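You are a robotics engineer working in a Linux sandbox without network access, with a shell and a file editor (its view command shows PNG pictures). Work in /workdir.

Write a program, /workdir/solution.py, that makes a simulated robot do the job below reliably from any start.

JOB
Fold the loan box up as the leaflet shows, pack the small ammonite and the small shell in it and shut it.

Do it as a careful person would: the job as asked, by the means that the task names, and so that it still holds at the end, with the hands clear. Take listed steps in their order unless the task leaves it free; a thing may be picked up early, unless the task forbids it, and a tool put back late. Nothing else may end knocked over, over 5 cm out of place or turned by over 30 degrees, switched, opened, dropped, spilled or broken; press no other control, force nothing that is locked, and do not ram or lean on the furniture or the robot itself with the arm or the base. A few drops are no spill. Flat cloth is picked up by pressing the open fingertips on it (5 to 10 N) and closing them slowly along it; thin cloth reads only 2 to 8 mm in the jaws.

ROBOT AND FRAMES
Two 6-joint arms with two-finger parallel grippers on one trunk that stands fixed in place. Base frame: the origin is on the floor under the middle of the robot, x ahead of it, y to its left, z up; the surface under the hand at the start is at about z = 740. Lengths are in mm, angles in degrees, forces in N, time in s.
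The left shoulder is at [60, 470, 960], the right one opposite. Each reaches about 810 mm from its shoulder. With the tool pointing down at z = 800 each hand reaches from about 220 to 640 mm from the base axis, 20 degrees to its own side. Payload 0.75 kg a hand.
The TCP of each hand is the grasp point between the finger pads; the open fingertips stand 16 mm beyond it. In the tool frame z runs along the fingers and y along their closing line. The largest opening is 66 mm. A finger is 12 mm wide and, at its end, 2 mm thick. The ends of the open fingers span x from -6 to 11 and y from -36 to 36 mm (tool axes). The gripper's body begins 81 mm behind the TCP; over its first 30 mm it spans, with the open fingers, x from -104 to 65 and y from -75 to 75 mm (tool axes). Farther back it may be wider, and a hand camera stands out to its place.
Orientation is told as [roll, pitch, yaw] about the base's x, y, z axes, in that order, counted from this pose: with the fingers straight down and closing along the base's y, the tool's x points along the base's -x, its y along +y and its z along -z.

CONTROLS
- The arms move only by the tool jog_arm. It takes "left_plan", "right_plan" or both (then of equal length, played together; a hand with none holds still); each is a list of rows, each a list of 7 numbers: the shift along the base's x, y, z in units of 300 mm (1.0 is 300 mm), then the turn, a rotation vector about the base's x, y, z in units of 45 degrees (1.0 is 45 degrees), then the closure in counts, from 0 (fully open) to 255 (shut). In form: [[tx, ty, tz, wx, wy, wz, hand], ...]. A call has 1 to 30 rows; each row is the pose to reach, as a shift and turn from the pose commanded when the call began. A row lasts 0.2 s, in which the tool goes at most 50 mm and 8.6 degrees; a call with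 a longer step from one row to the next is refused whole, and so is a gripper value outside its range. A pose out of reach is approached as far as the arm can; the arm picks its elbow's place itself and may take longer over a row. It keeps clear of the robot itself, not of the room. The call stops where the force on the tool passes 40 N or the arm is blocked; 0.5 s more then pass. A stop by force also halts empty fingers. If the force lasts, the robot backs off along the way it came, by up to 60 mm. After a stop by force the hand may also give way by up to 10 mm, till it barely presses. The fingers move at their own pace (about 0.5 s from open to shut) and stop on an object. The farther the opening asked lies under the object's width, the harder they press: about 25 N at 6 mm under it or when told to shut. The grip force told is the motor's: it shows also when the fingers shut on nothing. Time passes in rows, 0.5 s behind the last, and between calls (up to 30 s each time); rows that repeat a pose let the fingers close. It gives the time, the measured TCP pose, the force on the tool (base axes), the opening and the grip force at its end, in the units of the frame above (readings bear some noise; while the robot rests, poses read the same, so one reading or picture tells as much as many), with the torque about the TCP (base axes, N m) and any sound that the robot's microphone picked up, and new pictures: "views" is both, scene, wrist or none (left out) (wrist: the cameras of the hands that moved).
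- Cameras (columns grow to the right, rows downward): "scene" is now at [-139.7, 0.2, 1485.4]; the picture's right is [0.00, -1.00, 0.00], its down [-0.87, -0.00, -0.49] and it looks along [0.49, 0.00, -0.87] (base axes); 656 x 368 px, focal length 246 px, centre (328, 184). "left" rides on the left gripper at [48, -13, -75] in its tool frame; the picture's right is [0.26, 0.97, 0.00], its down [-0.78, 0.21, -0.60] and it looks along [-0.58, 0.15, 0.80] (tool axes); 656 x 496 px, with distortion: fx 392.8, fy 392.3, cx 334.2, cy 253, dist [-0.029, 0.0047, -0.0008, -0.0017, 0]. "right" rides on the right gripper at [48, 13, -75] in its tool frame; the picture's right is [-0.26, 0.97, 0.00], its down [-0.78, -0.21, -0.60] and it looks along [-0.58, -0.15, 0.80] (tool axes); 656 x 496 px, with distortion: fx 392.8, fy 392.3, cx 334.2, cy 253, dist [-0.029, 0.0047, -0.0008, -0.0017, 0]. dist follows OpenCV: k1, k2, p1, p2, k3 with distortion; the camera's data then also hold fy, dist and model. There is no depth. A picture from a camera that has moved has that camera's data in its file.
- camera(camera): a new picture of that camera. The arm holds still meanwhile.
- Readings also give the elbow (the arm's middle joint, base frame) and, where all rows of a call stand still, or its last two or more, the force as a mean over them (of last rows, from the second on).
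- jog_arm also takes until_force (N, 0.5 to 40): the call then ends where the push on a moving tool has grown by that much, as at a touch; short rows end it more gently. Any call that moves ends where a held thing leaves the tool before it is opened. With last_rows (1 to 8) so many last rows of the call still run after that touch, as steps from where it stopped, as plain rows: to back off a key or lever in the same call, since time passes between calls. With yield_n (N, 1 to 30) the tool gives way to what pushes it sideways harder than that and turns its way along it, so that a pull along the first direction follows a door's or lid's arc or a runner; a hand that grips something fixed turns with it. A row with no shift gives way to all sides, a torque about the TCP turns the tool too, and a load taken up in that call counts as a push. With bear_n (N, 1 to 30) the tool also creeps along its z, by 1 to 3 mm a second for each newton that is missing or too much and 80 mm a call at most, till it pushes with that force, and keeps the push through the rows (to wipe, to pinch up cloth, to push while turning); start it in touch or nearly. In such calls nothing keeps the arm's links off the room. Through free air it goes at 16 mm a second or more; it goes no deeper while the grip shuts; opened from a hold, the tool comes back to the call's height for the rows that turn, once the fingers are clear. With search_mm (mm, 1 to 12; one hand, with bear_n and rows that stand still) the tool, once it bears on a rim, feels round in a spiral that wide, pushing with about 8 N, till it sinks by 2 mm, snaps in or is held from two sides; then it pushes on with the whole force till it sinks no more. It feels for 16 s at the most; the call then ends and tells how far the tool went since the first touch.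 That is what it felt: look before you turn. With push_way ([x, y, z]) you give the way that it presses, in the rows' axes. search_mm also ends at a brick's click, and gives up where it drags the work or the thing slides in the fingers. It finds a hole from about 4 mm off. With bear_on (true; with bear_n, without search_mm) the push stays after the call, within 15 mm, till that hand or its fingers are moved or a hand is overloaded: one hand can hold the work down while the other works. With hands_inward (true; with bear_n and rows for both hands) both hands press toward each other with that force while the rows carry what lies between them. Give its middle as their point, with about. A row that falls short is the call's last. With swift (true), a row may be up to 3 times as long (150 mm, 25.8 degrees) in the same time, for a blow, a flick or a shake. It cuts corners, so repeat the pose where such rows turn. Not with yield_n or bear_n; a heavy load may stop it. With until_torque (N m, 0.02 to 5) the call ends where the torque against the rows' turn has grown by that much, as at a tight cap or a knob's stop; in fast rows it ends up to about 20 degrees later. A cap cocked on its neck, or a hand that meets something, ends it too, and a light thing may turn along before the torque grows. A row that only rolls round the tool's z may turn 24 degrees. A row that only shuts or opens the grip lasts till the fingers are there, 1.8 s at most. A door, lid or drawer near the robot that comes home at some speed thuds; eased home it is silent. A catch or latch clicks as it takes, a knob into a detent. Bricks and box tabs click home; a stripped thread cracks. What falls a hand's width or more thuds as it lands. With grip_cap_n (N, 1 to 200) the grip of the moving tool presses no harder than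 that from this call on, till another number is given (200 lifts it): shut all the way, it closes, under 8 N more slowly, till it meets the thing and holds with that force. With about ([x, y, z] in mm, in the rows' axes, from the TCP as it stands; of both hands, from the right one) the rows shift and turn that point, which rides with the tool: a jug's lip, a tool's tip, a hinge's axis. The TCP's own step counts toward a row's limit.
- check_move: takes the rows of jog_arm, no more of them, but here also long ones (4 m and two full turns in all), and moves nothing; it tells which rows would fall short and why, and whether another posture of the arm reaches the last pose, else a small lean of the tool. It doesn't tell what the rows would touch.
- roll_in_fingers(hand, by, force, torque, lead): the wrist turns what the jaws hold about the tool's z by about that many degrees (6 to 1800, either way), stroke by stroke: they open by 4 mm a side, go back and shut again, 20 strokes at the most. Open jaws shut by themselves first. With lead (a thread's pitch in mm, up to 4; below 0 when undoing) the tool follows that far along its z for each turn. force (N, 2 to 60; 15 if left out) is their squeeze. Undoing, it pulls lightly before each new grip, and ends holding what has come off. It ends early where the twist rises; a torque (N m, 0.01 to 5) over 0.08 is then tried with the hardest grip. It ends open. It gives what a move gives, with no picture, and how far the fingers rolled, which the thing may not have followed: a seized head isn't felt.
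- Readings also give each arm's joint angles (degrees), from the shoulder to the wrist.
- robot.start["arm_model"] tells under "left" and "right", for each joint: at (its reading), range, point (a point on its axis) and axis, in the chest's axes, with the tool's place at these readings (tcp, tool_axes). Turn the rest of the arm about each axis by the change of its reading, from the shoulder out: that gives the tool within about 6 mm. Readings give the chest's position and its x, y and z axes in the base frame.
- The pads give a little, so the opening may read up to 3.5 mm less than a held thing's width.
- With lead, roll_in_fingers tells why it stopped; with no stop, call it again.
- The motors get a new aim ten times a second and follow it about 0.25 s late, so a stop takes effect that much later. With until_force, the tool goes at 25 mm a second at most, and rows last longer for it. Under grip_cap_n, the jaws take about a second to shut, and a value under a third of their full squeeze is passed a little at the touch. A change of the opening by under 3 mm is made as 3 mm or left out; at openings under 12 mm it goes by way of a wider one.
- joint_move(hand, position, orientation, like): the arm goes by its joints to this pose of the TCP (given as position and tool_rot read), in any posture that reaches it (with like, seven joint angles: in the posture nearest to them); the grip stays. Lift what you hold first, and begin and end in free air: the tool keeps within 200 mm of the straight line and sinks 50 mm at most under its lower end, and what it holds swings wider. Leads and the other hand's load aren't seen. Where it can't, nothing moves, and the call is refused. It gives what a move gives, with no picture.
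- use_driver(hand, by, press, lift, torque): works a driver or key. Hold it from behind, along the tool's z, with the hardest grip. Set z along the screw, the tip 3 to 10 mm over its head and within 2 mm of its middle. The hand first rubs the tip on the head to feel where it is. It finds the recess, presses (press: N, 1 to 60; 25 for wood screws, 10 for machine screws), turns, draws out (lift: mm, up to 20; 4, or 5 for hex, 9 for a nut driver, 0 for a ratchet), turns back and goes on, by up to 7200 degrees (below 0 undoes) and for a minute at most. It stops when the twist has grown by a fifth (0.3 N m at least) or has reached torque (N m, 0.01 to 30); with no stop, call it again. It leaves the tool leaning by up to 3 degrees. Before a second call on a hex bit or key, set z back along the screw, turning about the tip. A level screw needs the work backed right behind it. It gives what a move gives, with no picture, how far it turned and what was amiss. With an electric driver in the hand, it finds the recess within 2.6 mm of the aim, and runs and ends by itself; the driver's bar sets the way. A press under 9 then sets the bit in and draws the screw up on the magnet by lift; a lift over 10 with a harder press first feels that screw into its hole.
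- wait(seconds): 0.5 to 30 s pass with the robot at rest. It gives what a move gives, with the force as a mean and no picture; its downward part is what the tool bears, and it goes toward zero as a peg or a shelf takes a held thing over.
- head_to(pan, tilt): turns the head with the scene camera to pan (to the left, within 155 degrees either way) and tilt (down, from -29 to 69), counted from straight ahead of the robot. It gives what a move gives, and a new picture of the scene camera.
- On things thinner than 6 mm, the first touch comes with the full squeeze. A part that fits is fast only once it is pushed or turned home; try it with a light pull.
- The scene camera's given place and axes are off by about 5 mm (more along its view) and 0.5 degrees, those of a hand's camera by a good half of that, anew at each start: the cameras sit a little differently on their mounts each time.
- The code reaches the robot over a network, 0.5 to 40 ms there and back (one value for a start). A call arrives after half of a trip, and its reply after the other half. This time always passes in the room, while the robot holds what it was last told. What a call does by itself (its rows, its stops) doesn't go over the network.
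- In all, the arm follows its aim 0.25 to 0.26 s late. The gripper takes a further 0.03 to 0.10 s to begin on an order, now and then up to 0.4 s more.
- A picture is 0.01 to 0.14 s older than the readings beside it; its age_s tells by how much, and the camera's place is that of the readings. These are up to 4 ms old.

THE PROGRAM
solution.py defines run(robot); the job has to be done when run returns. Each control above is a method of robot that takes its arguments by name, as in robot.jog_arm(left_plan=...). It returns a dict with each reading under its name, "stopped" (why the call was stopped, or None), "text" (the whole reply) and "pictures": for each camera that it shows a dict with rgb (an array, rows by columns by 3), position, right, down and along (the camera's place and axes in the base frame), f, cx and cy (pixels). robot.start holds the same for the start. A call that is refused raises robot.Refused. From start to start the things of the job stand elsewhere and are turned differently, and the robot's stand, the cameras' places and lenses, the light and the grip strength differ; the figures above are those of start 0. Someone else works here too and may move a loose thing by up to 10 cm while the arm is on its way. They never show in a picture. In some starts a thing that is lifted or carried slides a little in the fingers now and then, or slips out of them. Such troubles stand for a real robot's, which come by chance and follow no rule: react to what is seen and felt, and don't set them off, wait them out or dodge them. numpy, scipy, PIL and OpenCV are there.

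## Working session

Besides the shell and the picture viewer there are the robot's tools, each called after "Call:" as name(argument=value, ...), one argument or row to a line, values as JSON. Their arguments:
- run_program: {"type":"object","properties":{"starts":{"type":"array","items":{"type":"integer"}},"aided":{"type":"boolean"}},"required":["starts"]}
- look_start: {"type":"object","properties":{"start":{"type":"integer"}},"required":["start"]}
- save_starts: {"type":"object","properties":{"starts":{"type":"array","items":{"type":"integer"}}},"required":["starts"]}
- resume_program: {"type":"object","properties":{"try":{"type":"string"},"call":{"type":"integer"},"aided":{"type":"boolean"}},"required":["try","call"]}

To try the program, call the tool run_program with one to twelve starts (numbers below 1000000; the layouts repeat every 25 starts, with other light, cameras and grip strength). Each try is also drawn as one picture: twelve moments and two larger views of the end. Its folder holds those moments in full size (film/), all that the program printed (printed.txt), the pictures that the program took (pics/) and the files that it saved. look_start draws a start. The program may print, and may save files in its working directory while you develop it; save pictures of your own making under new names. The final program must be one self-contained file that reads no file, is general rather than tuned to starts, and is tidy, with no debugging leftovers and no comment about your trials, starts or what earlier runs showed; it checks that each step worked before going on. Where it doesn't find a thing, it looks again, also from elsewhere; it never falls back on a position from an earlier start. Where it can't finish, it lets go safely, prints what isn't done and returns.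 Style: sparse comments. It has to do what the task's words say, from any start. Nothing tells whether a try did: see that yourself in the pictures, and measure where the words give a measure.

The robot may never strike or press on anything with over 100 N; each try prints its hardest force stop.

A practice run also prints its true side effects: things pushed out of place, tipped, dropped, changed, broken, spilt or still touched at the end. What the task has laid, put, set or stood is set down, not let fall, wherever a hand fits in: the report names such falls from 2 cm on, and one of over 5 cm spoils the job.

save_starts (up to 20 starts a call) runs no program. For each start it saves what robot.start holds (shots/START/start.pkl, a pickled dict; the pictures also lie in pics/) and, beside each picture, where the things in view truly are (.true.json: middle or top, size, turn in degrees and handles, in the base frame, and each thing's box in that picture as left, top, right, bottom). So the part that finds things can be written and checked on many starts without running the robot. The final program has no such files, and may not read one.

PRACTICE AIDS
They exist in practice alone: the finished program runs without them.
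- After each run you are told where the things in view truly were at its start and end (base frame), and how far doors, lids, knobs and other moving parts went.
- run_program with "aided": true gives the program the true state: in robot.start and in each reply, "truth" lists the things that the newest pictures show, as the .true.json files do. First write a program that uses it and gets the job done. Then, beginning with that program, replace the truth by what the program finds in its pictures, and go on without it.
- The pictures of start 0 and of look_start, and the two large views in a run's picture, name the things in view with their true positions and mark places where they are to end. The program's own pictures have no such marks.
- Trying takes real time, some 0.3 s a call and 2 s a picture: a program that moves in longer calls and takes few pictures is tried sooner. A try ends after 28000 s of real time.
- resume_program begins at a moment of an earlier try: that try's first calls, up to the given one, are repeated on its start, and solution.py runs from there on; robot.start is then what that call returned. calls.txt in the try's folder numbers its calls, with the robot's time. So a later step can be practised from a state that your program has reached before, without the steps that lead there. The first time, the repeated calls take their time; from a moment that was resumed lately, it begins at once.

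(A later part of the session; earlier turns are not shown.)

```bash
cd /workdir && cat src/f_hands.py src/d_rig.py
```

```text
# ---------------------------------------------------------------- getting about

OTHER = {"left": "right", "right": "left"}
INWARD = {"left": -Y, "right": Y}
PARKED = {"left": Pose((300, 430, 960), DOWN), "right": Pose((300, -430, 960), DOWN)}
BLANK_MIDDLE = vec(0, 56, 0)


def level(direction):
    return unit(direction * (1, 1, 0))


def retries(count, failure):
    """Numbers the attempts at something, and gives up after the last."""
    yield from range(count)
    raise Trouble(failure)


class Hands:
    """What the two hands do at every step: travel, look, hold the box down and shift it."""

    def __init__(self, robot):
        self.rig = Rig(robot)
        self.world = self.rig.world
        self.random = np.random.default_rng(0)
        self.holder = None

    def on_box(self, x, y, z=CARD / 2):
        origin, axes = self.world.box()
        return origin + axes @ vec(x, y, z)

    def reaches(self, hand, pose):
        q = self.world.joints(hand, pose.p, pose.R)
        return (JOINT_LOW < q).all() and (q < JOINT_HIGH).all()

    def fits(self, hand, pose):
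        return self.reaches(hand, pose) and room_for(pose) > 20 and hands_apart(pose, self.rig.goal[OTHER[hand]]) > 20

    def travel(self, hand, pose):
        """Goes up, across and down to a pose; by way of the arm's own side if the other hand is near."""
        frames = list(self.world.frames().values())
        top = max(TABLE + 55, *((solid @ frames[i][0][2]).max() + frames[i][1][2] for i, solid in SOLIDS))
        a, b = (s.shifted(Z * max(0, top + 45 - s.p[2])) for s in (self.rig.goal[hand], pose))
        other = self.rig.goal[OTHER[hand]]
        for aside in (0, 80, 160):
            c, d = (s.shifted(-INWARD[hand] * aside) for s in (a, b))
            if all(hands_apart(s, other) > 15 for s in self.rig.between(hand, c, d, 40)[:-1]):
                break
        self.rig.move(hand, *((a, c, d, b, pose) if aside else (a, b, pose)), step=40)

    def park(self, *hands):
        for hand in hands:
            self.travel(hand, PARKED[hand])

    def withdraw(self, hand):
        """Opens the fingers a little and draws them back along their length."""
        goal = self.rig.goal[hand]
        gap = min(OPEN, self.rig.pose(hand).gap + 14)
        self.rig.push(hand, goal.shifted(gap=gap), goal.shifted(gap=gap), goal.shifted(gap=gap),
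                      goal.shifted(Z * 15 - goal.R[:, 2] * 35, gap), step=12, grip_cap_n=200)

    def release(self):
        self.holder = None
        for hand in HANDS:
            with suppress(Stopped):
                self.withdraw(hand)

    @contextmanager
    def attempt(self):
        """After a move that the robot ended early, both hands let go."""
        try:
            yield
        except Stopped:
            self.release()

    def take_in(self, view, hinges=()):
        """Fits the box to a view: near where it should be, else farther off, else with other angles."""
        world = self.world
        known = world.x.copy(), world.P.copy()
        for spread, reach, give in ((5, 30, 2.9), (50, 130, 2.9), (10, 50, 12)):
            world.assume_box(spread)
            for name in HINGES:
                if name not in hinges:
                    world.assume_fold(name, world.angle(name), give if world.angle(name) > 3 else give / 10)
            if world.update(view, reach):
                return True
            world.x, world.P = known[0].copy(), known[1].copy()
        return False

    def facing(self, hand, R, point, distance, raised=0.05):
        """The pose in which the hand's camera sees a point a little above the gap between the fingers."""
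        eye, axes = self.world.mount[hand]
        return Pose(point - R @ (eye + distance * unit(axes[:, 2] - raised * axes[:, 1])), R)

    def see(self, hand, spot=(0, 0), measure=(), check=(), enough=180):
        """Looks at a spot of the box, from other sides if need be, till the box and the hinges to measure are found."""
        world, found = self.world, False
        for turn, distance in ((0, 330), (50, 330), (-50, 330), (0, 430), (90, 380), (-90, 380)):
            heading = rot(Z * rad(turn)) @ INWARD[hand]
            pose = self.facing(hand, posture(heading, 0, np.cross(Z, heading)), self.on_box(*spot), distance)
            if not self.fits(hand, pose):
                continue
            self.travel(hand, pose)
            found |= self.take_in(self.rig.view(hand), (*measure, *check))
            if found and all(world.doubt(name) < max(3, (world.angle(name) - enough) / 2) for name in measure):
                return
        if not found and not self.take_in(self.rig.view("scene"), (*measure, *check)):
            raise Trouble("the box is not to be seen")

    def calibrate(self, hand, count):
        """Looks at the flat blank in many postures, from which the arm's and the camera's errors follow."""
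        poses, joints = [], []
        for _ in range(4000):
            spot = self.on_box(*self.random.uniform((-40, -100), (40, 200)))
            toward = rot(Z * self.random.uniform(-1.2, 1.2)) @ level(spot - shoulder(hand))
            R = posture(toward, self.random.uniform(0, 42), np.cross(Z, toward)) @ rot(Z * self.random.uniform(-3, 3))
            pose = self.facing(hand, R, spot, self.random.uniform(190, 330), 0.15)
            if unit(pose.p + R @ self.world.mount[hand][0] - spot)[2] > 0.65 and 840 < pose.p[2] < 1000 and pose.p[0] > 280 and self.fits(hand, pose):
                poses.append(pose)
                joints.append(self.world.joints(hand, pose.p, pose.R))
            if len(poses) == 80:
                break
        joints, chosen = np.array(joints) * (2, 2, 1, 1, 2, 1), [0]
        while len(chosen) < min(count, len(poses)):
            chosen.append(np.linalg.norm(joints[:, None] - joints[chosen], axis=2).min(1).argmax())
        seen = 0
        for i in sorted(chosen, key=lambda i: joints[i, 5]):
            self.travel(hand, poses[i])
            view = self.rig.view(hand)
            seen += self.world.update(view, 60) or self.take_in(view)
        self.park(hand)
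        return seen

    def hold(self, hand, x, y, force, lean=40, camera=-1, z=CARD / 2):
        """Presses a spot of the box onto the table."""
        self.let_go()
        pose = touching(posture(INWARD[hand], lean, X, camera), self.on_box(x, y, z), gap=20)
        self.make_way(hand, pose)
        self.travel(hand, pose.shifted(Z * 6))
        self.rig.settle(hand, 1.5)
        self.holder = hand, pose.shifted(push=-force * Z)
        self.rig.push(*self.holder, step=3)

    def brace(self, force):
        """The holding hand's row for taking up a push of the working hand."""
        hand, pose = self.holder
        return pose.shifted(push=pose.push + force)

    def let_go(self):
        if self.holder:
            hand, pose = self.holder
            self.holder = None
            self.rig.push(hand, pose.shifted(), pose.shifted(Z * 30))

    def make_way(self, hand, pose):
        """Sends the other hand to its own side if it is near where this one is to go."""
        other = self.rig.goal[OTHER[hand]]
        if min(hands_apart(other, pose.shifted(Z * up)) for up in (0, 80, 160)) < 50:
            self.travel(OTHER[hand], other.shifted(-INWARD[OTHER[hand]] * 150 + Z * 30))

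    def arrange(self, x, y, spots, lean):
        """Drags the box till its floor is at (x, y) and its lid points to the right."""
        self.let_go()
        for _ in retries(9, "the box does not follow the fingers"):
            error = vec(x, y, np.pi) - self.world.x[PLANAR]
            error[2] = wrap(error[2])
            if abs(error[0]) < 7 and abs(error[1]) < 12 and abs(error[2]) < rad(4):
                return
            with self.attempt():
                self.drag(*self.plan_drag(error, spots, lean))
            self.see("right", (0, 40))

    def plan_drag(self, error, spots, lean):
        """Two fingertips' places on the box, for as much of the way as both hands reach."""
        start = self.world.x[PLANAR]
        middles = [vec(*pose[:2], TABLE + CARD) + rot(Z * pose[2]) @ BLANK_MIDDLE for pose in (start, start + error)]

        def carried(spot, share):
            middle = middles[0] + (middles[1] - middles[0]) * share
            return middle + rot(Z * (start[2] + error[2] * share)) @ (vec(*spot, 0) - BLANK_MIDDLE)

        def tracks(hand, share):
            for spot in spots:
                points = np.array([carried(spot, share * s) for s in np.linspace(0, 1, 5)])
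                toward = level(points[2] - shoulder(hand) + INWARD[hand] * 400)
                for less in (0, 10, 20):
                    R = posture(toward, lean - less, np.cross(Z, toward)) @ rot(Z * SIDE[hand] * np.pi / 2)
                    poses = [touching(R, point) for point in points]
                    if points[:, 0].min() > 265 and all(self.reaches(hand, s) and room_for(s) > 12 for s in poses):
                        yield points, poses
                        break

        def worth(pair):
            (a, _), (b, _) = pair
            stretch = max(np.linalg.norm(p - shoulder(hand), axis=1).max() for p, hand in zip((a, b), HANDS))
            return min(np.linalg.norm(a[0] - b[0]), 200) - 0.5 * stretch

        for share in (1, 0.6, 0.35, 0.2):
            rights = list(tracks("right", share))
            for (_, left), (_, right) in sorted(((a, b) for a in tracks("left", share) for b in rights),
                                                key=worth, reverse=True):
                if min(map(hands_apart, left, right)) > 25 and (left[0].p - right[0].p)[1] > 0:
                    return {"left": left, "right": right}, (*carried((0, 0), share)[:2], start[2] + error[2] * share)
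        raise Trouble("the box is out of reach")

    def drag(self, tracks, end):
        rig = self.rig
        for hand, track in tracks.items():
            self.make_way(hand, track[0])
            self.travel(hand, track[0].shifted(Z * 6))
            rig.settle(hand, 2)
        count = 1 + int(max(np.linalg.norm(t[-1].p - t[0].p) for t in tracks.values()) / 28)
        rows = {}
        for hand, track in tracks.items():
            push = 4.5 * level(track[-1].p - track[0].p) - 10 * Z
            rows[hand] = [track[0].shifted(Z * 3), track[0], *(track[0].shifted(push=-f * Z) for f in (5, 10, 10)),
                          *(a.toward(b, (k + 1) / count).shifted(push=push)
                            for a, b in zip(track, track[1:]) for k in range(count)),
                          *(track[-1].shifted(push=-f * Z) for f in (10, 5, 0)),
                          *(track[-1].shifted(Z * up) for up in (5, 15, 35))]
        rig.play(rows, free=False)
        self.world.assume_box(8, end)


# ---------------------------------------------------------------- moving

OPEN = 66.0
TIP_Z, TIP_X = 16.2, (-1.5, 8.5)
STIFFNESS = vec(110, 240, 220, 30, 90, 20)  # N m per radian
JOINT_LOW, JOINT_HIGH = rad([-100, -60, 24, -150, 14, -168]), rad([100, 67, 165, 150, 118, 168])
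JOINT_PLAY = rad([60, 2.7, 10, 20, 7, 6])


class Stopped(Trouble):
    """The robot ended a move early."""


class Pose:
    """Where a hand is truly to be, with its opening and the force it is to exert."""

    def __init__(self, p, R, gap=OPEN, push=(0, 0, 0)):
        self.p, self.R, self.gap, self.push = vec(*p), R, gap, vec(*push)

    def shifted(self, by=(0, 0, 0), gap=None, push=(0, 0, 0)):
        return Pose(self.p + by, self.R, self.gap if gap is None else gap, push)

    def toward(self, other, share):
        return Pose(self.p + (other.p - self.p) * share, rot(rotvec(other.R @ self.R.T) * share) @ self.R,
                    self.gap + (other.gap - self.gap) * share, self.push + (other.push - self.push) * share)


class Servo:
    """Learns how far each joint of an arm lags its command by friction and weight, and commands that much more."""

    def __init__(self, hand, reply):
        self.hand = hand
        self.q = inverse(hand, *read_pose(reply, hand))
        self.friction, self.sag, self.trim = rad([0.2, 0.7, 0.48, 0.17, 0.15, 0.35]), rad([0, 0.16, 0.14, 0.7, 0, 0.7]), np.zeros(6)
        self.P = np.diag(np.r_[np.zeros(6), rad([0.08, 0.2, 0.15, 0.08, 0.1, 0.12]), rad([0, 0.04, 0.08, 0.4, 0.3, 0.5]), np.zeros(6)] ** 2)
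        self.way, self.sliding, self.learnt_at = np.zeros(6), np.zeros(6), self.q
        self.aim = self.likely_aim()
        self.P[:6, :6] = np.diag(np.r_[3, 3, 4, rad([0.5, 0.5, 0.5])] ** 2)

    def likely_aim(self):
        return forward(self.hand, self.q + self.way * self.friction - self.sag * weight_torques(self.hand, self.q))

    def reset(self, aim):
        self.aim, self.way, self.sliding = aim, np.zeros(6), np.zeros(6)
        self.P[:6, :] = self.P[:, :6] = 0
        self.P[:6, :6] = np.diag(np.r_[3, 3, 6, rad([0.7, 0.7, 0.7])] ** 2)

    def commands(self, joints, poses, at):
        """What to command, row by row, to pass through these joint angles."""
        aims = []
        self.sliding = np.zeros(6)
        for q, pose in zip(joints, poses):
            moves = np.abs(q - at) > rad(0.06)
            self.way = np.where(moves, np.sign(q - at), self.way)
            self.sliding = np.where(moves, np.where(self.sliding * self.way < 0, 0, self.sliding) + q - at, self.sliding)
            at = np.where(moves, q, at)
            load = jacobian(self.hand, q)[:3].T @ pose.push / 1000 / STIFFNESS
            aim = q + self.way * self.friction - self.sag * weight_torques(self.hand, q) + self.trim + load
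            aim = np.clip(aim, JOINT_LOW - JOINT_PLAY, JOINT_HIGH + JOINT_PLAY)
            aims.append(Pose(*forward(self.hand, aim), pose.gap))
        return aims

    def rows(self, aims):
        p, R = self.aim
        return [[*((a.p - p) / 300).tolist(), *(deg(rotvec(a.R @ R.T)) / 45).tolist(),
                 float(np.clip(255 * (1 - a.gap / OPEN), 0, 255))] for a in aims]

    def learn(self):
        """Takes in where a move through free air ended."""
        (p, R), q = self.aim, self.q
        weight, moved = weight_torques(self.hand, q), min(1.0, np.linalg.norm(q - self.learnt_at))
        self.learnt_at = q
        self.trim *= 1 - moved
        fade = np.r_[np.ones(18), np.full(6, 1 - moved)]
        self.P = self.P * fade * fade[:, None] + np.diag(np.r_[np.zeros(18), np.full(6, rad(0.1) ** 2 * (2 * moved + 0.05))])
        commanded = inverse(self.hand, p, R)
        turn = np.eye(6)
        turn[3:, 3:] = R
        use = np.abs(self.sliding) > rad(0.1)
        H = np.hstack([-np.linalg.pinv(jacobian(self.hand, commanded)) @ turn, np.diag(self.way), -np.diag(weight), np.eye(6)])[use]
        miss = (commanded - q - self.way * self.friction + self.sag * weight - self.trim)[use]
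        spread = H @ self.P @ H.T
        noise = rad(0.08) ** 2
        noise = noise + np.maximum(0, miss ** 2 / 4 - np.diag(spread) - noise)
        gain = self.P @ H.T @ np.linalg.inv(spread + np.diag(noise))
        change = gain @ miss
        self.P = self.P - gain @ H @ self.P
        self.aim = p + change[:3], R @ rot(change[3:6])
        self.friction = np.maximum(self.friction + change[6:12], rad(0.03))
        self.sag, self.trim = self.sag + change[12:18], self.trim + change[18:]


class Rig:
    """The robot, moved in true coordinates."""

    def __init__(self, robot):
        self.robot, self.reply, self.clicks = robot, robot.start, 0
        self.world = World(robot.start)
        self.servo = {hand: Servo(hand, robot.start) for hand in HANDS}
        self.goal = {hand: self.pose(hand) for hand in HANDS}

    def pose(self, hand):
        return Pose(*self.world.tool(hand, self.servo[hand].q), self.reply[hand + "_finger_gap"])

    def play(self, paths, free=True, **options):
        """Plays one pose per row, for one hand or both; `free` tells that the last pose touches nothing."""
        count, aims, rows = max(map(len, paths.values())), {}, {hand: [] for hand in paths}
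        for hand, path in paths.items():
            servo, path = self.servo[hand], path + path[-1:] * (count - len(path))
            last, *joints = [self.world.joints(hand, s.p, s.R) for s in (self.goal[hand], *path)]
            aims[hand] = [Pose(*servo.aim, path[0].gap), *servo.commands(joints, path, servo.q if free else last)]
            self.goal[hand] = path[-1]
        for i in range(count):
            n = 1 + int(max(max(np.linalg.norm(a[i + 1].p - a[i].p) / 49, deg(angle_between(a[i + 1].R, a[i].R)) / 8.4)
                            for a in aims.values()))
            for hand, a in aims.items():
                rows[hand] += [a[i].toward(a[i + 1], (k + 1) / n) for k in range(n)]
        while any(rows.values()):
            done = self.send({hand: some[:30] for hand, some in rows.items()}, options)
            rows = {hand: some[done:] for hand, some in rows.items()}
        for hand in paths if free else ():
            self.servo[hand].learn()

    def send(self, aims, options):
        """One call of the robot; tells how many of its rows were run."""
        self.reply = self.robot.jog_arm(**{hand + "_plan": self.servo[hand].rows(aims[hand]) for hand in aims}, **options)
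        text, stopped = self.reply["text"], self.reply["stopped"]
        self.clicks += text.count("click")
        short = dict(re.findall(r"(left|right) hand out of reach.*?row (\d+)", text))
        done = min(*map(int, short.values()), *map(len, aims.values()), 30)
        for hand, servo in self.servo.items():
            servo.q = inverse(hand, *read_pose(self.reply, hand))
            if stopped:
                servo.reset(read_pose(self.reply, hand))
            elif hand in short:
                servo.reset(servo.likely_aim())
            elif hand in aims:
                servo.aim = aims[hand][done - 1].p, aims[hand][done - 1].R
        if stopped:
            self.goal = {hand: self.pose(hand) for hand in HANDS}
            raise Stopped(stopped)
        return done

    def between(self, hand, a, b, step):
        """Rows along a straight line, turning the tool the way the joints can."""
        qa, qb = self.world.joints(hand, a.p, a.R), self.world.joints(hand, b.p, b.R)
        turns = [forward(hand, qa + (qb - qa) * s)[1] for s in np.linspace(0, 1, 5)]
        turn = sum(np.linalg.norm(rotvec(A @ B.T)) for A, B in zip(turns, turns[1:]))
        n = int(max(1, np.ceil(np.linalg.norm(b.p - a.p) / step), np.ceil(deg(turn) / min(5.5, step / 2)), np.ceil(abs(b.gap - a.gap) / 22)))
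        poses = [a.toward(b, (i + 1) / n) for i in range(n)]
        if turn > rad(45):
            for i, pose in enumerate(poses):
                pose.R = self.world.tool(hand, qa + (qb - qa) * (i + 1) / n)[1]
        return poses

    def path(self, hand, poses, step):
        return [s for a, b in zip([self.goal[hand], *poses], poses) for s in self.between(hand, a, b, step)]

    def move(self, hand, *poses, step=30.0, **options):
        self.play({hand: self.path(hand, poses, step)}, **options)

    def push(self, hand, *poses, step=8.0, **options):
        self.move(hand, *poses, step=step, free=False, **options)

    def grip(self, hand, gap, rows=5, **options):
        """Opens or shuts the fingers on the spot, and tells their opening."""
        goal = self.goal[hand]
        self.play({hand: [goal.shifted(gap=gap, push=goal.push)] * rows}, free=False, **options)
        return self.pose(hand).gap

    def settle(self, hand, within=0.8):
        for _ in range(4):
            if np.linalg.norm(self.pose(hand).p - self.goal[hand].p) < within:
                break
            self.play({hand: [self.goal[hand]]})

    def view(self, name):
        return View(name, self.robot.camera(camera=name), self.reply)


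def tip(R, gap=0.0, finger=0):
    """From the TCP to the lowest corner of a fingertip (finger: its sign along the tool's y)."""
    share = np.clip(0.5 - 3 * R[2, 0], 0, 1)
    return R @ vec(TIP_X[0] + (TIP_X[1] - TIP_X[0]) * share, finger * gap / 2, TIP_Z)


def touching(R, point, push=(0, 0, 0), gap=0.0, outward=None):
    """The pose with the fingertips at a point; with `outward`, only the finger that lies that way."""
    finger = 0 if outward is None else np.sign(R[:, 1] @ outward)
    return Pose(point - tip(R, gap, finger), R, gap, push)


def pinching(R, point, push=(0, 0, 0), gap=0.0):
    """The pose with a point midway between the ends of the fingers."""
    return Pose(point - R @ vec(np.mean(TIP_X), 0, TIP_Z), R, gap, push)


def posture(toward, lean, closing, camera=-1):
    """Tool axes for fingers that point down and lean toward a direction; the camera is behind (-1) or ahead (1)."""
    R = tool_axes(toward * np.sin(rad(lean)) - Z * np.cos(rad(lean)), closing)
    return R if R[:, 0] @ toward * camera > 0 else R * (-1, -1, 1)
```

```bash
cd /workdir && cat src/a_kin.py src/b_box.py src/e_space.py
```

```text
"""Folds the loan box, packs the two fossils and shuts it. Lengths in mm, forces in N."""
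import re
from contextlib import contextmanager, suppress

import cv2
import numpy as np
from scipy.ndimage import map_coordinates
from scipy.spatial.transform import Rotation

TABLE = 740.0
HANDS = ("left", "right")
X, Y, Z = np.eye(3)
rad, deg = np.radians, np.degrees


class Trouble(Exception):
    """A step cannot be finished."""


def vec(*v):
    return np.array(v, float)


def unit(v):
    return v / np.linalg.norm(v, axis=-1, keepdims=True)


def rot(w):
    return cv2.Rodrigues(np.asarray(w, float))[0]


def rotvec(R):
    return Rotation.from_matrix(R).as_rotvec()


def angle_between(A, B):
    return np.arccos(np.clip(((A * B).sum() - 1) / 2, -1, 1))


def wrap(a):
    return (a + np.pi) % (2 * np.pi) - np.pi


# ---------------------------------------------------------------- kinematics

SIDE = {"left": -1, "right": 1}
UPPER_ARM, ELBOW_BEND, FOREARM, HAND = 305.94, np.arctan2(60, 300), 300.0, 199.7
WRIST_TO_TOOL = np.array([[0, 0, 1.0], [0, 1, 0], [-1, 0, 0]])
DOWN = np.diag([-1.0, 1, -1])


def shoulder(hand):
    return vec(60, -470 * SIDE[hand], 960)


def chain(hand, q):
    """TCP, tool axes, and a point on and the direction of each joint's axis."""
    s, top = SIDE[hand], shoulder(hand)
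    waist = rot(Z * s * q[0])
    elbow = top + waist @ rot(Y * (q[1] + ELBOW_BEND)) @ Z * UPPER_ARM
    fore = waist @ rot(Y * (q[1] + q[2] - np.pi / 2))
    wrist = elbow + fore[:, 0] * FOREARM
    rolled = fore @ rot(X * s * q[3])
    pitched = rolled @ rot(Y * q[4])
    R = pitched @ rot(X * s * q[5]) @ WRIST_TO_TOOL
    points = np.array([top, top, elbow, wrist, wrist, wrist])
    axes = np.array([s * Z, waist[:, 1], waist[:, 1], s * fore[:, 0], rolled[:, 1], s * pitched[:, 0]])
    return wrist + R[:, 2] * HAND, R, points, axes


def forward(hand, q):
    return chain(hand, q)[:2]


def inverse(hand, p, R):
    """Joint angles for a pose; beyond reach, those of the stretched arm."""
    s = SIDE[hand]
    d = p - R[:, 2] * HAND - shoulder(hand)
    azimuth, span = np.arctan2(d[1], d[0]), min(np.linalg.norm(d), UPPER_ARM + FOREARM - 0.1)
    lift = np.arccos((UPPER_ARM ** 2 + span ** 2 - FOREARM ** 2) / (2 * UPPER_ARM * span))
    bend = np.arccos((UPPER_ARM ** 2 + FOREARM ** 2 - span ** 2) / (2 * UPPER_ARM * FOREARM))
    q1 = np.arctan2(np.hypot(d[0], d[1]), d[2]) - lift - ELBOW_BEND
    q2 = np.pi - bend + ELBOW_BEND
    M = (rot(Z * azimuth) @ rot(Y * (q1 + q2 - np.pi / 2))).T @ R @ WRIST_TO_TOOL.T
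    return vec(s * azimuth, q1, q2, s * np.arctan2(M[1, 0], -M[2, 0]),
               np.arccos(np.clip(M[0, 0], -1, 1)), s * np.arctan2(M[0, 1], M[0, 2]))


def jacobian(hand, q):
    p, _, points, axes = chain(hand, q)
    return np.vstack([np.cross(axes, p - points).T, axes.T])


def weight_torques(hand, q):
    _, R, points, axes = chain(hand, q)
    links = ((0.8, points[1:3].mean(0), 2), (0.75, points[2:4].mean(0), 3), (0.9, points[3] + R @ vec(-15, 0, 90), 6))
    return sum((axes * np.cross(at - points, -9.81e-3 * kg * Z)).sum(1) * (np.arange(6) < n) for kg, at, n in links)


def read_pose(reply, hand):
    R = Rotation.from_euler("xyz", reply[hand + "_tool_rot"], degrees=True).as_matrix() @ DOWN
    return vec(*reply[hand + "_position"]), R


def tool_axes(pointing, closing):
    z = unit(vec(*pointing))
    y = unit(vec(*closing) - z * (z @ closing))
    return np.column_stack([np.cross(y, z), y, z])


# ---------------------------------------------------------------- the box
# Box frame: origin in the middle of the floor panel, x to its near side, y to its lid.

CARD = 3.0
HALF_X, HALF_Y, WALL, LID = 81.5, 69.1, 49.1, 128.0
FRONT_TOP, INNER_TOP, INNER_END = -118.2, -124.9, -172.3
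LID_ROOT, LID_END, FLAP_END = 118.1, 246.1, 287.9
EAR_ROOT, WING_ROOT, WING_END = 65.7, 77.1, 118.4


class Panel:
    """A part of the flat blank, made of convex pieces and hinged to its parent at `pivot`."""

    def __init__(self, parent, pivot, outward, *pieces):
        self.parent = parent
        self.pivot = vec(*pivot, 0)
        self.outward = vec(*outward, 0)
        self.axis = np.cross(self.outward, Z)
        self.solids = [np.array([(*p, z) for z in (-CARD / 2, CARD / 2) for p in piece]) for piece in pieces]
        self.bounds = self.solids[0].min(0), self.solids[0].max(0)
        self.span = ((self.solids[0] - self.pivot) @ self.outward).max()


def box_panels():
    def both(*half):
        return [*half, *((-x, y) for x, y in reversed(half))]

    tabs = [[(s * x, y) for x in (29, 61) for y in (INNER_END + 1, INNER_END - 3)] for s in (1, -1)]
    panels = {
        "floor": Panel(None, (0, 0), (0, 0), both((HALF_X, -HALF_Y), (HALF_X, HALF_Y))),
        "front": Panel("floor", (0, -HALF_Y), (0, -1), both((83.2, -HALF_Y), (83.2, FRONT_TOP))),
        "top": Panel("front", (0, FRONT_TOP), (0, -1), both((79.2, FRONT_TOP), (78.9, INNER_TOP))),
        "inner": Panel("top", (0, INNER_TOP), (0, -1), both((78.9, INNER_TOP), (76.1, INNER_END)), *tabs),
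        "back": Panel("floor", (0, HALF_Y), (0, 1), both((81.7, HALF_Y), (81.7, LID_ROOT))),
        "lid": Panel("back", (0, LID_ROOT), (0, 1), both((77.9, LID_ROOT), (77.9, LID_END))),
        "flap": Panel("lid", (0, LID_END), (0, 1), both((72.8, LID_END), (60.8, FLAP_END))),
    }
    side = [(HALF_X, -66.3), (130.9, -66.3), (130.9, 66.3), (HALF_X, 66.3)]
    wing = [(WING_ROOT, 124.9), (85.4, 126.6), (93.7, 132.2), (102.2, 141.6), (110.6, 154.7),
            (WING_END, 170.3), (WING_END, 224.6), (WING_ROOT, 240.7)]
    for s, name in ((1, "near"), (-1, "far")):
        panels[name + " side"] = Panel("floor", (s * HALF_X, 0), (s, 0), np.multiply(side, (s, 1)))
        for t, end, reach in ((-1, "front", 125.9), (1, "back", 122.7)):
            ear = [(85, EAR_ROOT), (85, reach), (119, reach), (129, reach - 20.2), (129, EAR_ROOT)]
            panels[f"{name} {end} ear"] = Panel(name + " side", (s * 106.7, t * EAR_ROOT), (0, t),
                                                np.multiply(ear, (s, t)))
        panels[name + " wing"] = Panel("lid", (s * WING_ROOT, 182.3), (s, 0), np.multiply(wing, (s, 1)))
    return panels


PANELS = box_panels()
HINGES = [name for name in PANELS if name != "floor"]
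SOLIDS = [(i, solid) for i, panel in enumerate(PANELS.values()) for solid in panel.solids]


def panel_frames(angles, origin, axes):
    """For each panel, (R, t) that takes a point of the flat blank to where it is."""
    frames = {"floor": (axes, origin)}
    for name, angle in zip(HINGES, angles):
        panel = PANELS[name]
        R, t = frames[panel.parent]
        fold = rot(panel.axis * angle)
        frames[name] = (R @ fold, t + R @ (panel.pivot - fold @ panel.pivot))
    return frames


def cast(points, eye):
    """Where the eye's rays through the points meet the table."""
    return eye + (points - eye) * (eye[2] - TABLE) / np.maximum(eye[2] - points[..., 2:], 20)


def shadows(frames, eye):
    """For each convex piece: its panel's number, and its outline as the eye sees it, on the blank and on the table."""
    frames, pieces = list(frames.values()), []
    for i, solid in SOLIDS:
        shadow = cast(solid @ frames[i][0].T + frames[i][1], eye)
        order = cv2.convexHull(shadow[:, :2].astype(np.float32), returnPoints=False)[:, 0]
        pieces.append((i, solid[order], shadow[order]))
    return pieces


def outline(frames, eye):
    """Points where the eye sees the box against the table: their panel, place on the blank, and outward direction."""
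    owner, spots, normals, fences = [], [], [], []
    for i, corners, shadow in shadows(frames, eye):
        outward = unit(np.cross(np.roll(shadow, -1, 0) - shadow, Z) + 1e-9)
        fences.append((outward, (outward * shadow).sum(1)))
        for a, b, normal in zip(corners, np.roll(corners, -1, 0), outward):
            count = int((np.linalg.norm(b - a) - 2) / 3)
            spots += [a + (b - a) * (k + 1) / (count + 1) for k in range(count)]
            owner += [i] * count
            normals += [normal] * count
    owner, spots, normals = map(np.array, (owner, spots, normals))
    beside = cast(place(frames, owner, spots), eye) + normals * vec(0.1, 3, 6)[:, None, None]
    free = np.all([((beside @ outward.T - offsets).max(2) > 0).all(0) for outward, offsets in fences], 0)
    return owner[free], spots[free], normals[free]


def place(frames, owner, spots):
    R, t = map(np.array, zip(*frames.values()))
    return np.einsum("nij,nj->ni", R[owner], spots) + t[owner]


# ---------------------------------------------------------------- keeping clear

class Blocks:
    """Boxes, given by opposite corners in one frame."""

    def __init__(self, corners, origin=np.zeros(3), axes=np.eye(3)):
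        corners = np.array(corners, float).reshape(-1, 2, 3)
        self.middle, self.half = corners.mean(1), np.abs(corners[:, 1] - corners[:, 0]) / 2
        self.origin, self.axes = origin, axes

    def distance(self, points):
        beyond = np.abs(((points - self.origin) @ self.axes)[:, None] - self.middle) - self.half
        return (np.linalg.norm(np.maximum(beyond, 0), axis=2) + np.minimum(beyond.max(2), 0)).min()


BODY = [((-36, -78, -102), (28, 78, -71)), ((-112, -25, -135), (0, 25, -96)),
        ((28, -26, -100), (65, 26, -67)), ((-27, -27, -215), (27, 27, -100))]
FINGER = [((-3, 0, 2), (10, 6, 16)), ((-9, 0, -15), (14, 13, 2)), ((-18, 0, -32), (20, 20, -15)),
          ((-27, 0, -71), (27, 27, -32))]


def edge_points(corners, spacing=16):
    points = []
    for low, high in corners:
        lines = [np.linspace(a, b, int((b - a) / spacing) + 2) for a, b in zip(low, high)]
        grid = np.stack(np.meshgrid(*lines), -1).reshape(-1, 3)
        points.append(grid[((grid == low) | (grid == high)).sum(1) >= 2])
    return np.vstack(points)


BODY_POINTS, FINGER_POINTS = edge_points(BODY), edge_points(FINGER)


def hand_points(pose):
    finger = FINGER_POINTS + Y * pose.gap / 2
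    return pose.p + np.vstack([BODY_POINTS, finger, finger * (1, -1, 1)]) @ pose.R.T


def hand_blocks(pose):
    finger = np.array(FINGER) + Y * pose.gap / 2
    return Blocks([*BODY, *finger, *finger * (1, -1, 1)], pose.p, pose.R)


def hands_apart(a, b):
    return min(hand_blocks(a).distance(hand_points(b)), hand_blocks(b).distance(hand_points(a)))


PLATFORM = Blocks([((-300, -560, 0), (190, 560, 833))])


def room_for(pose):
    """How far a hand stays from the robot's platform and from the leaflet that leans back behind the work."""
    points = hand_points(pose)
    return min(PLATFORM.distance(points), (530 + 0.7 * (points[:, 2] - TABLE) - points[:, 0]).min())
```

```bash
cd /workdir && cat src/c_vision.py; ls dev; cat dev/mk.sh
```

```text
# ---------------------------------------------------------------- seeing

WORK_AREA = (255, -450), (520, 300)


class View:
    """One picture with the readings that belong to it."""

    def __init__(self, name, reply, readings):
        data = reply["pictures"][name]
        self.name = name
        self.given = vec(*data["position"]), np.column_stack([data["right"], data["down"], data["along"]])
        self.focal = vec(data["f"], data.get("fy", data["f"]))
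        self.centre = vec(data["cx"], data["cy"])
        self.dist = np.zeros(5) if data.get("dist") is None else vec(*data["dist"])
        self.q = inverse(name, *read_pose(readings, name)) if name in HANDS else None
        rgb = data["rgb"].astype(np.float32)
        smooth = cv2.GaussianBlur(rgb, (0, 0), 1.0)
        self.light = smooth.sum(2) + 30
        dark = (smooth.max(2) < 0.33 * np.percentile(smooth.max(2), 90)) & (smooth[..., 0] - smooth[..., 2] < 22)
        size = 9 if name in HANDS else 3
        self.robot = cv2.dilate(cv2.morphologyEx(dark.astype(np.uint8), cv2.MORPH_OPEN, np.ones((size, size))),
                                np.ones((size - 2, size - 2))) > 0
        # Warmth is how much redder than the grey mat a pixel is, whatever its brightness.
        self.warmth = (smooth[..., 0] - smooth[..., 2]) / self.light
        table = Map(self, self.given, *WORK_AREA, 4.0)
        values = table.warmth[table.seen] if table.seen.sum() > 100 else self.warmth
        mat = np.median(values[values < np.percentile(values, 2) + 0.055])
        self.warmth -= mat
        self.tint = rgb[..., 0] - rgb[..., 2] - mat * (rgb.sum(2) + 30)
        self.red = rgb[..., 0]

    def project(self, camera, points):
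        local = (points - camera[0]) @ camera[1]
        depth = np.maximum(local[..., 2], 1e-3)
        x, y = np.clip(local[..., 0] / depth, -2, 2), np.clip(local[..., 1] / depth, -2, 2)
        k1, k2, p1, p2, k3 = self.dist
        r = x * x + y * y
        g = 1 + r * (k1 + r * (k2 + r * k3))
        bent = np.stack([x * g + 2 * p1 * x * y + p2 * (r + 2 * x * x),
                         y * g + 2 * p2 * x * y + p1 * (r + 2 * y * y)], -1)
        return np.where(local[..., 2:] > 10, bent * self.focal + self.centre, -1e4)

    def sample(self, image, at):
        return map_coordinates(np.where(self.robot, np.nan, image), [at[..., 1], at[..., 0]], order=1, cval=np.nan)


class Map:
    """A view laid flat on a level plane: rows run along x, columns along y."""

    def __init__(self, view, camera, low, high, step, height=TABLE):
        self.low, self.step, self.eye = vec(*low), step, camera[0]
        x, y = np.meshgrid(np.arange(low[0], high[0], step), np.arange(low[1], high[1], step), indexing="ij")
        self.points = np.stack([x, y, np.full(x.shape, height)], -1)
        at = view.project(camera, self.points).astype(np.float32)
        self.light, self.warmth, clear = (cv2.remap(image, at[..., 0], at[..., 1], cv2.INTER_LINEAR) for image in
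                                          (view.light, view.warmth, (~view.robot).astype(np.float32)))
        self.seen = clear > 0.99
        self.card = np.clip((self.warmth - 0.06) / 0.025, -1, 1) * self.seen

    def covered(self, frames):
        """The cells behind the box."""
        mask = np.zeros(self.seen.shape, np.uint8)
        for _, _, shadow in shadows(frames, self.eye):
            cells = (shadow[:, :2] - self.low)[:, ::-1] / self.step
            cv2.fillConvexPoly(mask, np.round(cells * 16).astype(np.int32), 1, shift=4)
        return mask

    def disc(self, radius):
        return cv2.getStructuringElement(cv2.MORPH_ELLIPSE, (int(radius / self.step) * 2 + 1,) * 2)

    def mean(self, image, kernel):
        return cv2.filter2D(image.astype(np.float32), -1, kernel / kernel.sum(), borderType=cv2.BORDER_CONSTANT)

    def blobs(self, score, least, weights, radius):
        """The middles of the weights round the peaks of a score, the highest first."""
        while score.max() > least:
            middle = peak = self.points.reshape(-1, 3)[score.argmax()]
            for _ in range(4):
                near = weights * (np.linalg.norm(self.points - middle, axis=2) < radius)
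                middle = np.tensordot(near, self.points, 2) / near.sum()
            score = score * (np.linalg.norm(self.points - middle, axis=2) > radius + 10)
            score = score * (np.linalg.norm(self.points - peak, axis=2) > 10)
            yield middle

    def match(self, frames, reach):
        """The shift, within reach, that best lays the box on the card seen, and a score that is 1 in full view."""
        shape = self.covered(frames)
        ring, core = cv2.dilate(shape, self.disc(24)) - shape, cv2.erode(shape, self.disc(24))
        pattern = (shape - 0.8 * core - ring).astype(np.float32)
        n = int(reach / self.step) + 1
        scores = cv2.matchTemplate(np.pad(self.card.astype(np.float32), n), pattern, cv2.TM_CCORR)
        shifts = (np.moveaxis(np.indices(scores.shape), 0, -1) - n) * self.step
        scores = scores / np.abs(pattern).sum() - 0.02 * (shifts ** 2).sum(2) / reach ** 2
        return scores.max(), shifts.reshape(-1, 2)[scores.argmax()]


# The state: errors of each arm (joints, foot, camera mount), of the scene camera, the box's pose, its hinges,
# and a small error of the camera that is new for each picture.
SLOT = {"left": slice(0, 18), "right": slice(18, 36), "scene": slice(36, 42)}
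BOX, FOLDS, SHAKE = slice(42, 48), slice(48, 48 + len(HINGES)), slice(48 + len(HINGES), 54 + len(HINGES))
PLANAR = BOX.start + np.array([0, 1, 5])
FOLD = {name: FOLDS.start + i for i, name in enumerate(HINGES)}
ARM_SPREAD = np.r_[rad([1.2, 0.5, 0.5, 3, 3, 2]), 7, 4, 2, rad([0.3, 0.3, 0.01]), 2, 2, 2.5, rad([0.4, 0.4, 0.8])]
SCENE_SPREAD = np.r_[4, 4, 8, rad([0.5, 0.5, 0.5])]
SHAKE_SPREAD = np.r_[0.25, 0.25, 0.25, rad([0.06, 0.06, 0.06])]


class World:
    """Keeps one estimate of where the arms, the cameras and the box truly are, and refines it with each picture."""

    def __init__(self, start):
        self.x = np.zeros(SHAKE.stop)
        self.x[BOX][:3] = 380, 0, TABLE + CARD / 2
        spread = np.r_[ARM_SPREAD, ARM_SPREAD, SCENE_SPREAD, 120, 120, 0.1, rad([0.03, 0.03, 60]),
                       np.full(len(HINGES), 1e-3), SHAKE_SPREAD]
        self.P = np.diag(spread ** 2)
        self.mount = {}
        for hand in HANDS:
            (p, R), (eye, axes) = read_pose(start, hand), View(hand, start, start).given
            self.mount[hand] = (eye - p) @ R, rot(rotvec(R.T @ axes))

    def tool(self, hand, q, x=None):
        c = (self.x if x is None else x)[SLOT[hand]]
        p, R = forward(hand, q + c[:6])
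        lean = rot(c[9:12])
        return shoulder(hand) + c[6:9] + lean @ (p - shoulder(hand)), lean @ R

    def joints(self, hand, p, R):
        c = self.x[SLOT[hand]]
        lean = rot(c[9:12])
        return inverse(hand, shoulder(hand) + (p - shoulder(hand) - c[6:9]) @ lean, lean.T @ R) - c[:6]

    def camera(self, view, x=None):
        x = self.x if x is None else x
        eye, axes = view.given
        if view.name in HANDS:
            p, R = self.tool(view.name, view.q, x)
            eye, axes = p + R @ self.mount[view.name][0], R @ self.mount[view.name][1]
        error = x[SLOT[view.name]][-6:] + x[SHAKE]
        return eye + axes @ error[:3], axes @ rot(error[3:])

    def box(self, x=None):
        b = (self.x if x is None else x)[BOX]
        return b[:3].copy(), rot(vec(b[3], b[4], 0)) @ rot(Z * b[5])

    def frames(self, x=None):
        x = self.x if x is None else x
        return panel_frames(x[FOLDS], *self.box(x))

    def angle(self, name):
        return deg(self.x[FOLD[name]])

    def doubt(self, name):
        return deg(np.sqrt(self.P[FOLD[name], FOLD[name]]))

    def assume(self, index, value, spread):
        self.x[index] = value
        self.P[index, :] = self.P[:, index] = 0
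        self.P[index, index] = spread ** 2

    def assume_box(self, spread, pose=None):
        """Forgets all about the box's place but that it is near this (x, y, yaw)."""
        for i, value, s in zip(PLANAR, self.x[PLANAR] if pose is None else pose, (spread, spread, spread / 150)):
            self.assume(i, value, s)

    def assume_fold(self, name, angle, spread):
        self.assume(FOLD[name], rad(angle), rad(spread))

    def surroundings(self, view, x, step):
        centre = x[BOX][:2] + self.box(x)[1][:2, 1] * 40
        return Map(view, self.camera(view, x), centre - 400, centre + 400, step)

    def find_box(self, view, x, reach, turn):
        """The state with the box shifted and turned so that it best covers the card in the view, and its score."""
        flat, fits = self.surroundings(view, x, 4.0), []
        for by in np.linspace(-turn, turn, 2 * int(turn / rad(4)) + 3):
            turned = x + np.eye(len(x))[PLANAR[2]] * by
            score, shift = flat.match(self.frames(turned), reach)
            turned[PLANAR[:2]] += shift
            fits.append((score, turned))
        return max(fits, key=lambda fit: fit[0])

    def odds(self, flat, x, i, values):
        """How likely each value for one entry of the state is, by the card that the box then covers."""
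        fits = [flat.card[flat.covered(self.frames(np.where(np.arange(len(x)) == i, value, x))) > 0].sum() for value in values]
        logs = np.array(fits) / 10 - 0.5 * (values - self.x[i]) ** 2 / self.P[i, i]
        return np.exp(logs - logs.max()) / np.exp(logs - logs.max()).sum()

    def choices(self, i, about, narrowing=1.0):
        spread = np.sqrt(self.P[i, i])
        values = about + spread * narrowing * np.linspace(-3, 3, 41 if i >= FOLDS.start and spread > rad(12) else 13)
        return np.unique(np.clip(values, rad(-10), rad(135))) if i >= FOLDS.start else values

    def find_folds(self, view, x, loose):
        """Tries the loose values in turn for those with which the box best covers the card in the view."""
        flat, x = self.surroundings(view, x, 2.0), x.copy()
        for narrowing in (1, 0.3, 0.15):
            for i in loose:
                values = self.choices(i, x[i], narrowing)
                x[i] = values[self.odds(flat, x, i, values).argmax()]
        return x

    def unclear_folds(self, view, x, loose):
        """The hinges for which the view allows quite other angles too, each with its mean and spread."""
        flat = self.surroundings(view, x, 2.0)
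        for i in loose:
            values = self.choices(i, self.x[i])
            odds = self.odds(flat, x, i, values)
            spread = np.sqrt(odds @ (values - x[i]) ** 2)
            if spread > rad(6):
                yield i, odds @ values, max(rad(4), np.sqrt(odds @ (values - odds @ values) ** 2))

    def edges(self, view, x, image, least, reach):
        """Looks across the box's outline for the step from card to mat."""
        camera, frames = self.camera(view, x), self.frames(x)
        owner, spots, normals = outline(frames, camera[0])
        shadow = cast(place(frames, owner, spots), camera[0])
        at, along, out = (view.project(camera, shadow + d) for d in (0, np.cross(Z, normals), normals))
        across = unit((along - at)[:, ::-1] * (1, -1) + 1e-9)
        across *= np.sign(((out - at) * across).sum(1))[:, None]
        steps = np.arange(-reach - 1.5, reach + 1.51, 0.5)
        profile = view.sample(image, at[:, None] + across[:, None] * steps[:, None])
        in_view = np.isfinite(profile[:, np.abs(steps) < 2]).all(1)
        drop = np.nan_to_num(profile[:, :-6] - profile[:, 6:]) * (1 - 0.3 * np.abs(steps[3:-3]) / reach)
        k, n = np.clip(drop.argmax(1), 1, drop.shape[1] - 2), np.arange(len(at))
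        a, b, c = drop[n, k - 1], drop[n, k], drop[n, k + 1]
        offset = steps[k + 3] + 0.5 * np.clip(0.5 * (a - c) / np.minimum(a - 2 * b + c, -1e-6), -1, 1)
        found = b > least
        return owner[found], spots[found], (at + across * offset[:, None])[found], across[found], in_view.sum()

    def solve(self, view, x, owner, spots, at, across, scale):
        """Robust Gauss-Newton steps on the distances of the model's points from the lines seen."""
        def misfit(x):
            return ((view.project(self.camera(view, x), place(self.frames(x), owner, spots)) - at) * across).sum(1)

        prior = np.linalg.inv(self.P)
        loose = [i for i in FOLD.values() if self.P[i, i] > 2e-6]
        step = np.minimum(np.sqrt(np.diag(self.P)) * 1e-2, 1e-4)
        r, J = misfit(x), np.zeros((len(at), len(x)))
        for i in np.r_[SLOT[view.name], BOX, loose, SHAKE].astype(int):
            J[:, i] = (misfit(x + np.eye(len(x))[i] * step[i]) - r) / step[i]
        change = np.zeros(len(x))
        for _ in range(6):
            weight = 1 / (1 + ((r + J @ change) / scale) ** 2) / (2 * scale) ** 2
            information = prior + J.T @ (J * weight[:, None])
            change = -np.linalg.solve(information, J.T @ (weight * r) + prior @ (x - self.x))
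        return x + change, information, r + J @ change

    def explain(self, view, seen):
        """The likeliest state in which the view shows the box's floor plane as it does in the state `seen`."""
        grid = np.array([(a, b, 0) for a in range(-150, 151, 75) for b in range(-200, 301, 100)], float)
        at = view.project(self.camera(view, seen), place(self.frames(seen), np.zeros(len(grid), int), grid))
        shown = (np.abs(at - view.centre) < view.centre * 1.3).all(1)
        spots, at, x = np.repeat(grid[shown], 2, 0), np.repeat(at[shown], 2, 0), seen
        for _ in range(2):
            x = self.solve(view, x, np.zeros(len(at), int), spots, at, np.tile(np.eye(2), (len(at) // 2, 1)), 4.0)[0]
        return x

    def update(self, view, reach=0):
        """Takes a picture into the estimate if the box's outline, sought within reach, fits; tells whether it did."""
        x = self.x
        if reach:
            x = self.find_box(view, x, reach, min(reach / 150, rad(40)))[1]
            x = self.explain(view, self.find_box(view, x, 15, rad(3))[1])
        loose = [FOLD[name] for name in HINGES if self.doubt(name) > 3]
        if loose:
            x = self.find_folds(view, x, [*loose, *PLANAR])
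        size = 1.0 if view.name in HANDS else 0.4
        warm, tint = (np.clip(view.warmth, 0, 0.11), 0.035), (view.tint, 10)
        for image, reach, scale in ((warm, 24, 5), (warm, 12, 2.5), (warm, 6, 1), (tint, 3, 0.6), (tint, 3, 0.5)):
            *found, expected = self.edges(view, x, *image, max(2, round(reach * size)))
            if len(found[0]) < 25:
                return False
            x, information, r = self.solve(view, x, *found, max(scale * size, 0.5))
        surprise = (x - self.x) @ np.linalg.solve(self.P, x - self.x)
        self.quality = (np.abs(r) < 1.2).sum(), expected, surprise
        if (np.abs(r) < 1.2).sum() < max(40, 0.6 * expected) or surprise > 100:
            return False
        unclear = list(self.unclear_folds(view, x, loose))
        self.x, self.P = x, np.linalg.inv(information)
        for entry in (*unclear, *zip(range(SHAKE.start, SHAKE.stop), np.zeros(6), SHAKE_SPREAD)):
            self.assume(*entry)
        return True


FOSSIL_HEIGHT = 23.0


def find_fossils(world, view):
    """The middles of the small warm discs that lie free on the mat, the clearest first."""
    flat = Map(view, world.camera(view), (170, -500), (760, 500), 2.0)
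    known = flat.seen & (cv2.dilate(flat.covered(world.frames()), flat.disc(5)) == 0)
    warm = np.clip((flat.warmth - 0.03) / 0.03, 0, 1) * known
    mat = known & (np.abs(flat.warmth) < 0.03)
    if mat.sum() < 500:
        return []
    ring = flat.disc(48) - np.pad(flat.disc(36), 6)
    dim = flat.light < 1.35 * np.median(flat.light[mat])
    around = flat.mean(known, ring)
    score = flat.mean(warm, flat.disc(20)) - flat.mean(known & ~(mat & dim), ring) / np.maximum(around, 0.01)
    return [middle + (flat.eye - middle) * FOSSIL_HEIGHT / 2 / (flat.eye[2] - TABLE)
            for middle in flat.blobs(score * (around > 0.5), 0.65, warm, 36)]


def find_packed(world, view):
    """The middles of the fossils in the box, whose relief stands out from its plain floor."""
    origin, axes = world.box()
    flat = Map(view, world.camera(view), origin[:2] - 100, origin[:2] + 100, 1.0, TABLE + FOSSIL_HEIGHT)
    floor = flat.seen & (np.abs((flat.points - origin) @ axes - 2 * Y)[..., :2] < (64, 50)).all(2)
    contrast = np.abs(flat.warmth - cv2.GaussianBlur(flat.warmth, (0, 0), 4))
    relief = floor & (contrast > max(0.006, 10 * np.percentile(contrast[floor], 20))) if floor.any() else floor
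    return [middle - Z * (FOSSIL_HEIGHT / 2 - CARD) for middle in flat.blobs(flat.mean(relief, flat.disc(23)), 0.22, relief, 29)]
ba.py
bacams.pkl
base.py
cal1.pkl
cal8.pkl
calib.py
cat.py
collect.py
dbg.py
e60.py
e61.py
e62.py
exp.py
exp_click.py
exp_lid0.py
exp_lid1.py
exp_lid2.py
exp_lid3.py
exp_roll.py
exp_tuck.py
exp_wings.py
fake.py
geo.py
harness.py
hull.py
kin.py
lib.py
mk.sh
mosaic.py
ops.py
sm.py
st.py
stiff.py
t.py
top.py
truepose.npy
vw.py
#!/bin/bash
# usage: mk.sh 'settings' [experiment file]
cd /workdir; cat src/*.py dev/harness.py > solution.py; echo "$1" >> solution.py; [ -n "$2" ] && cat dev/$2.py >> solution.py; python3 -m py_compile solution.py
```

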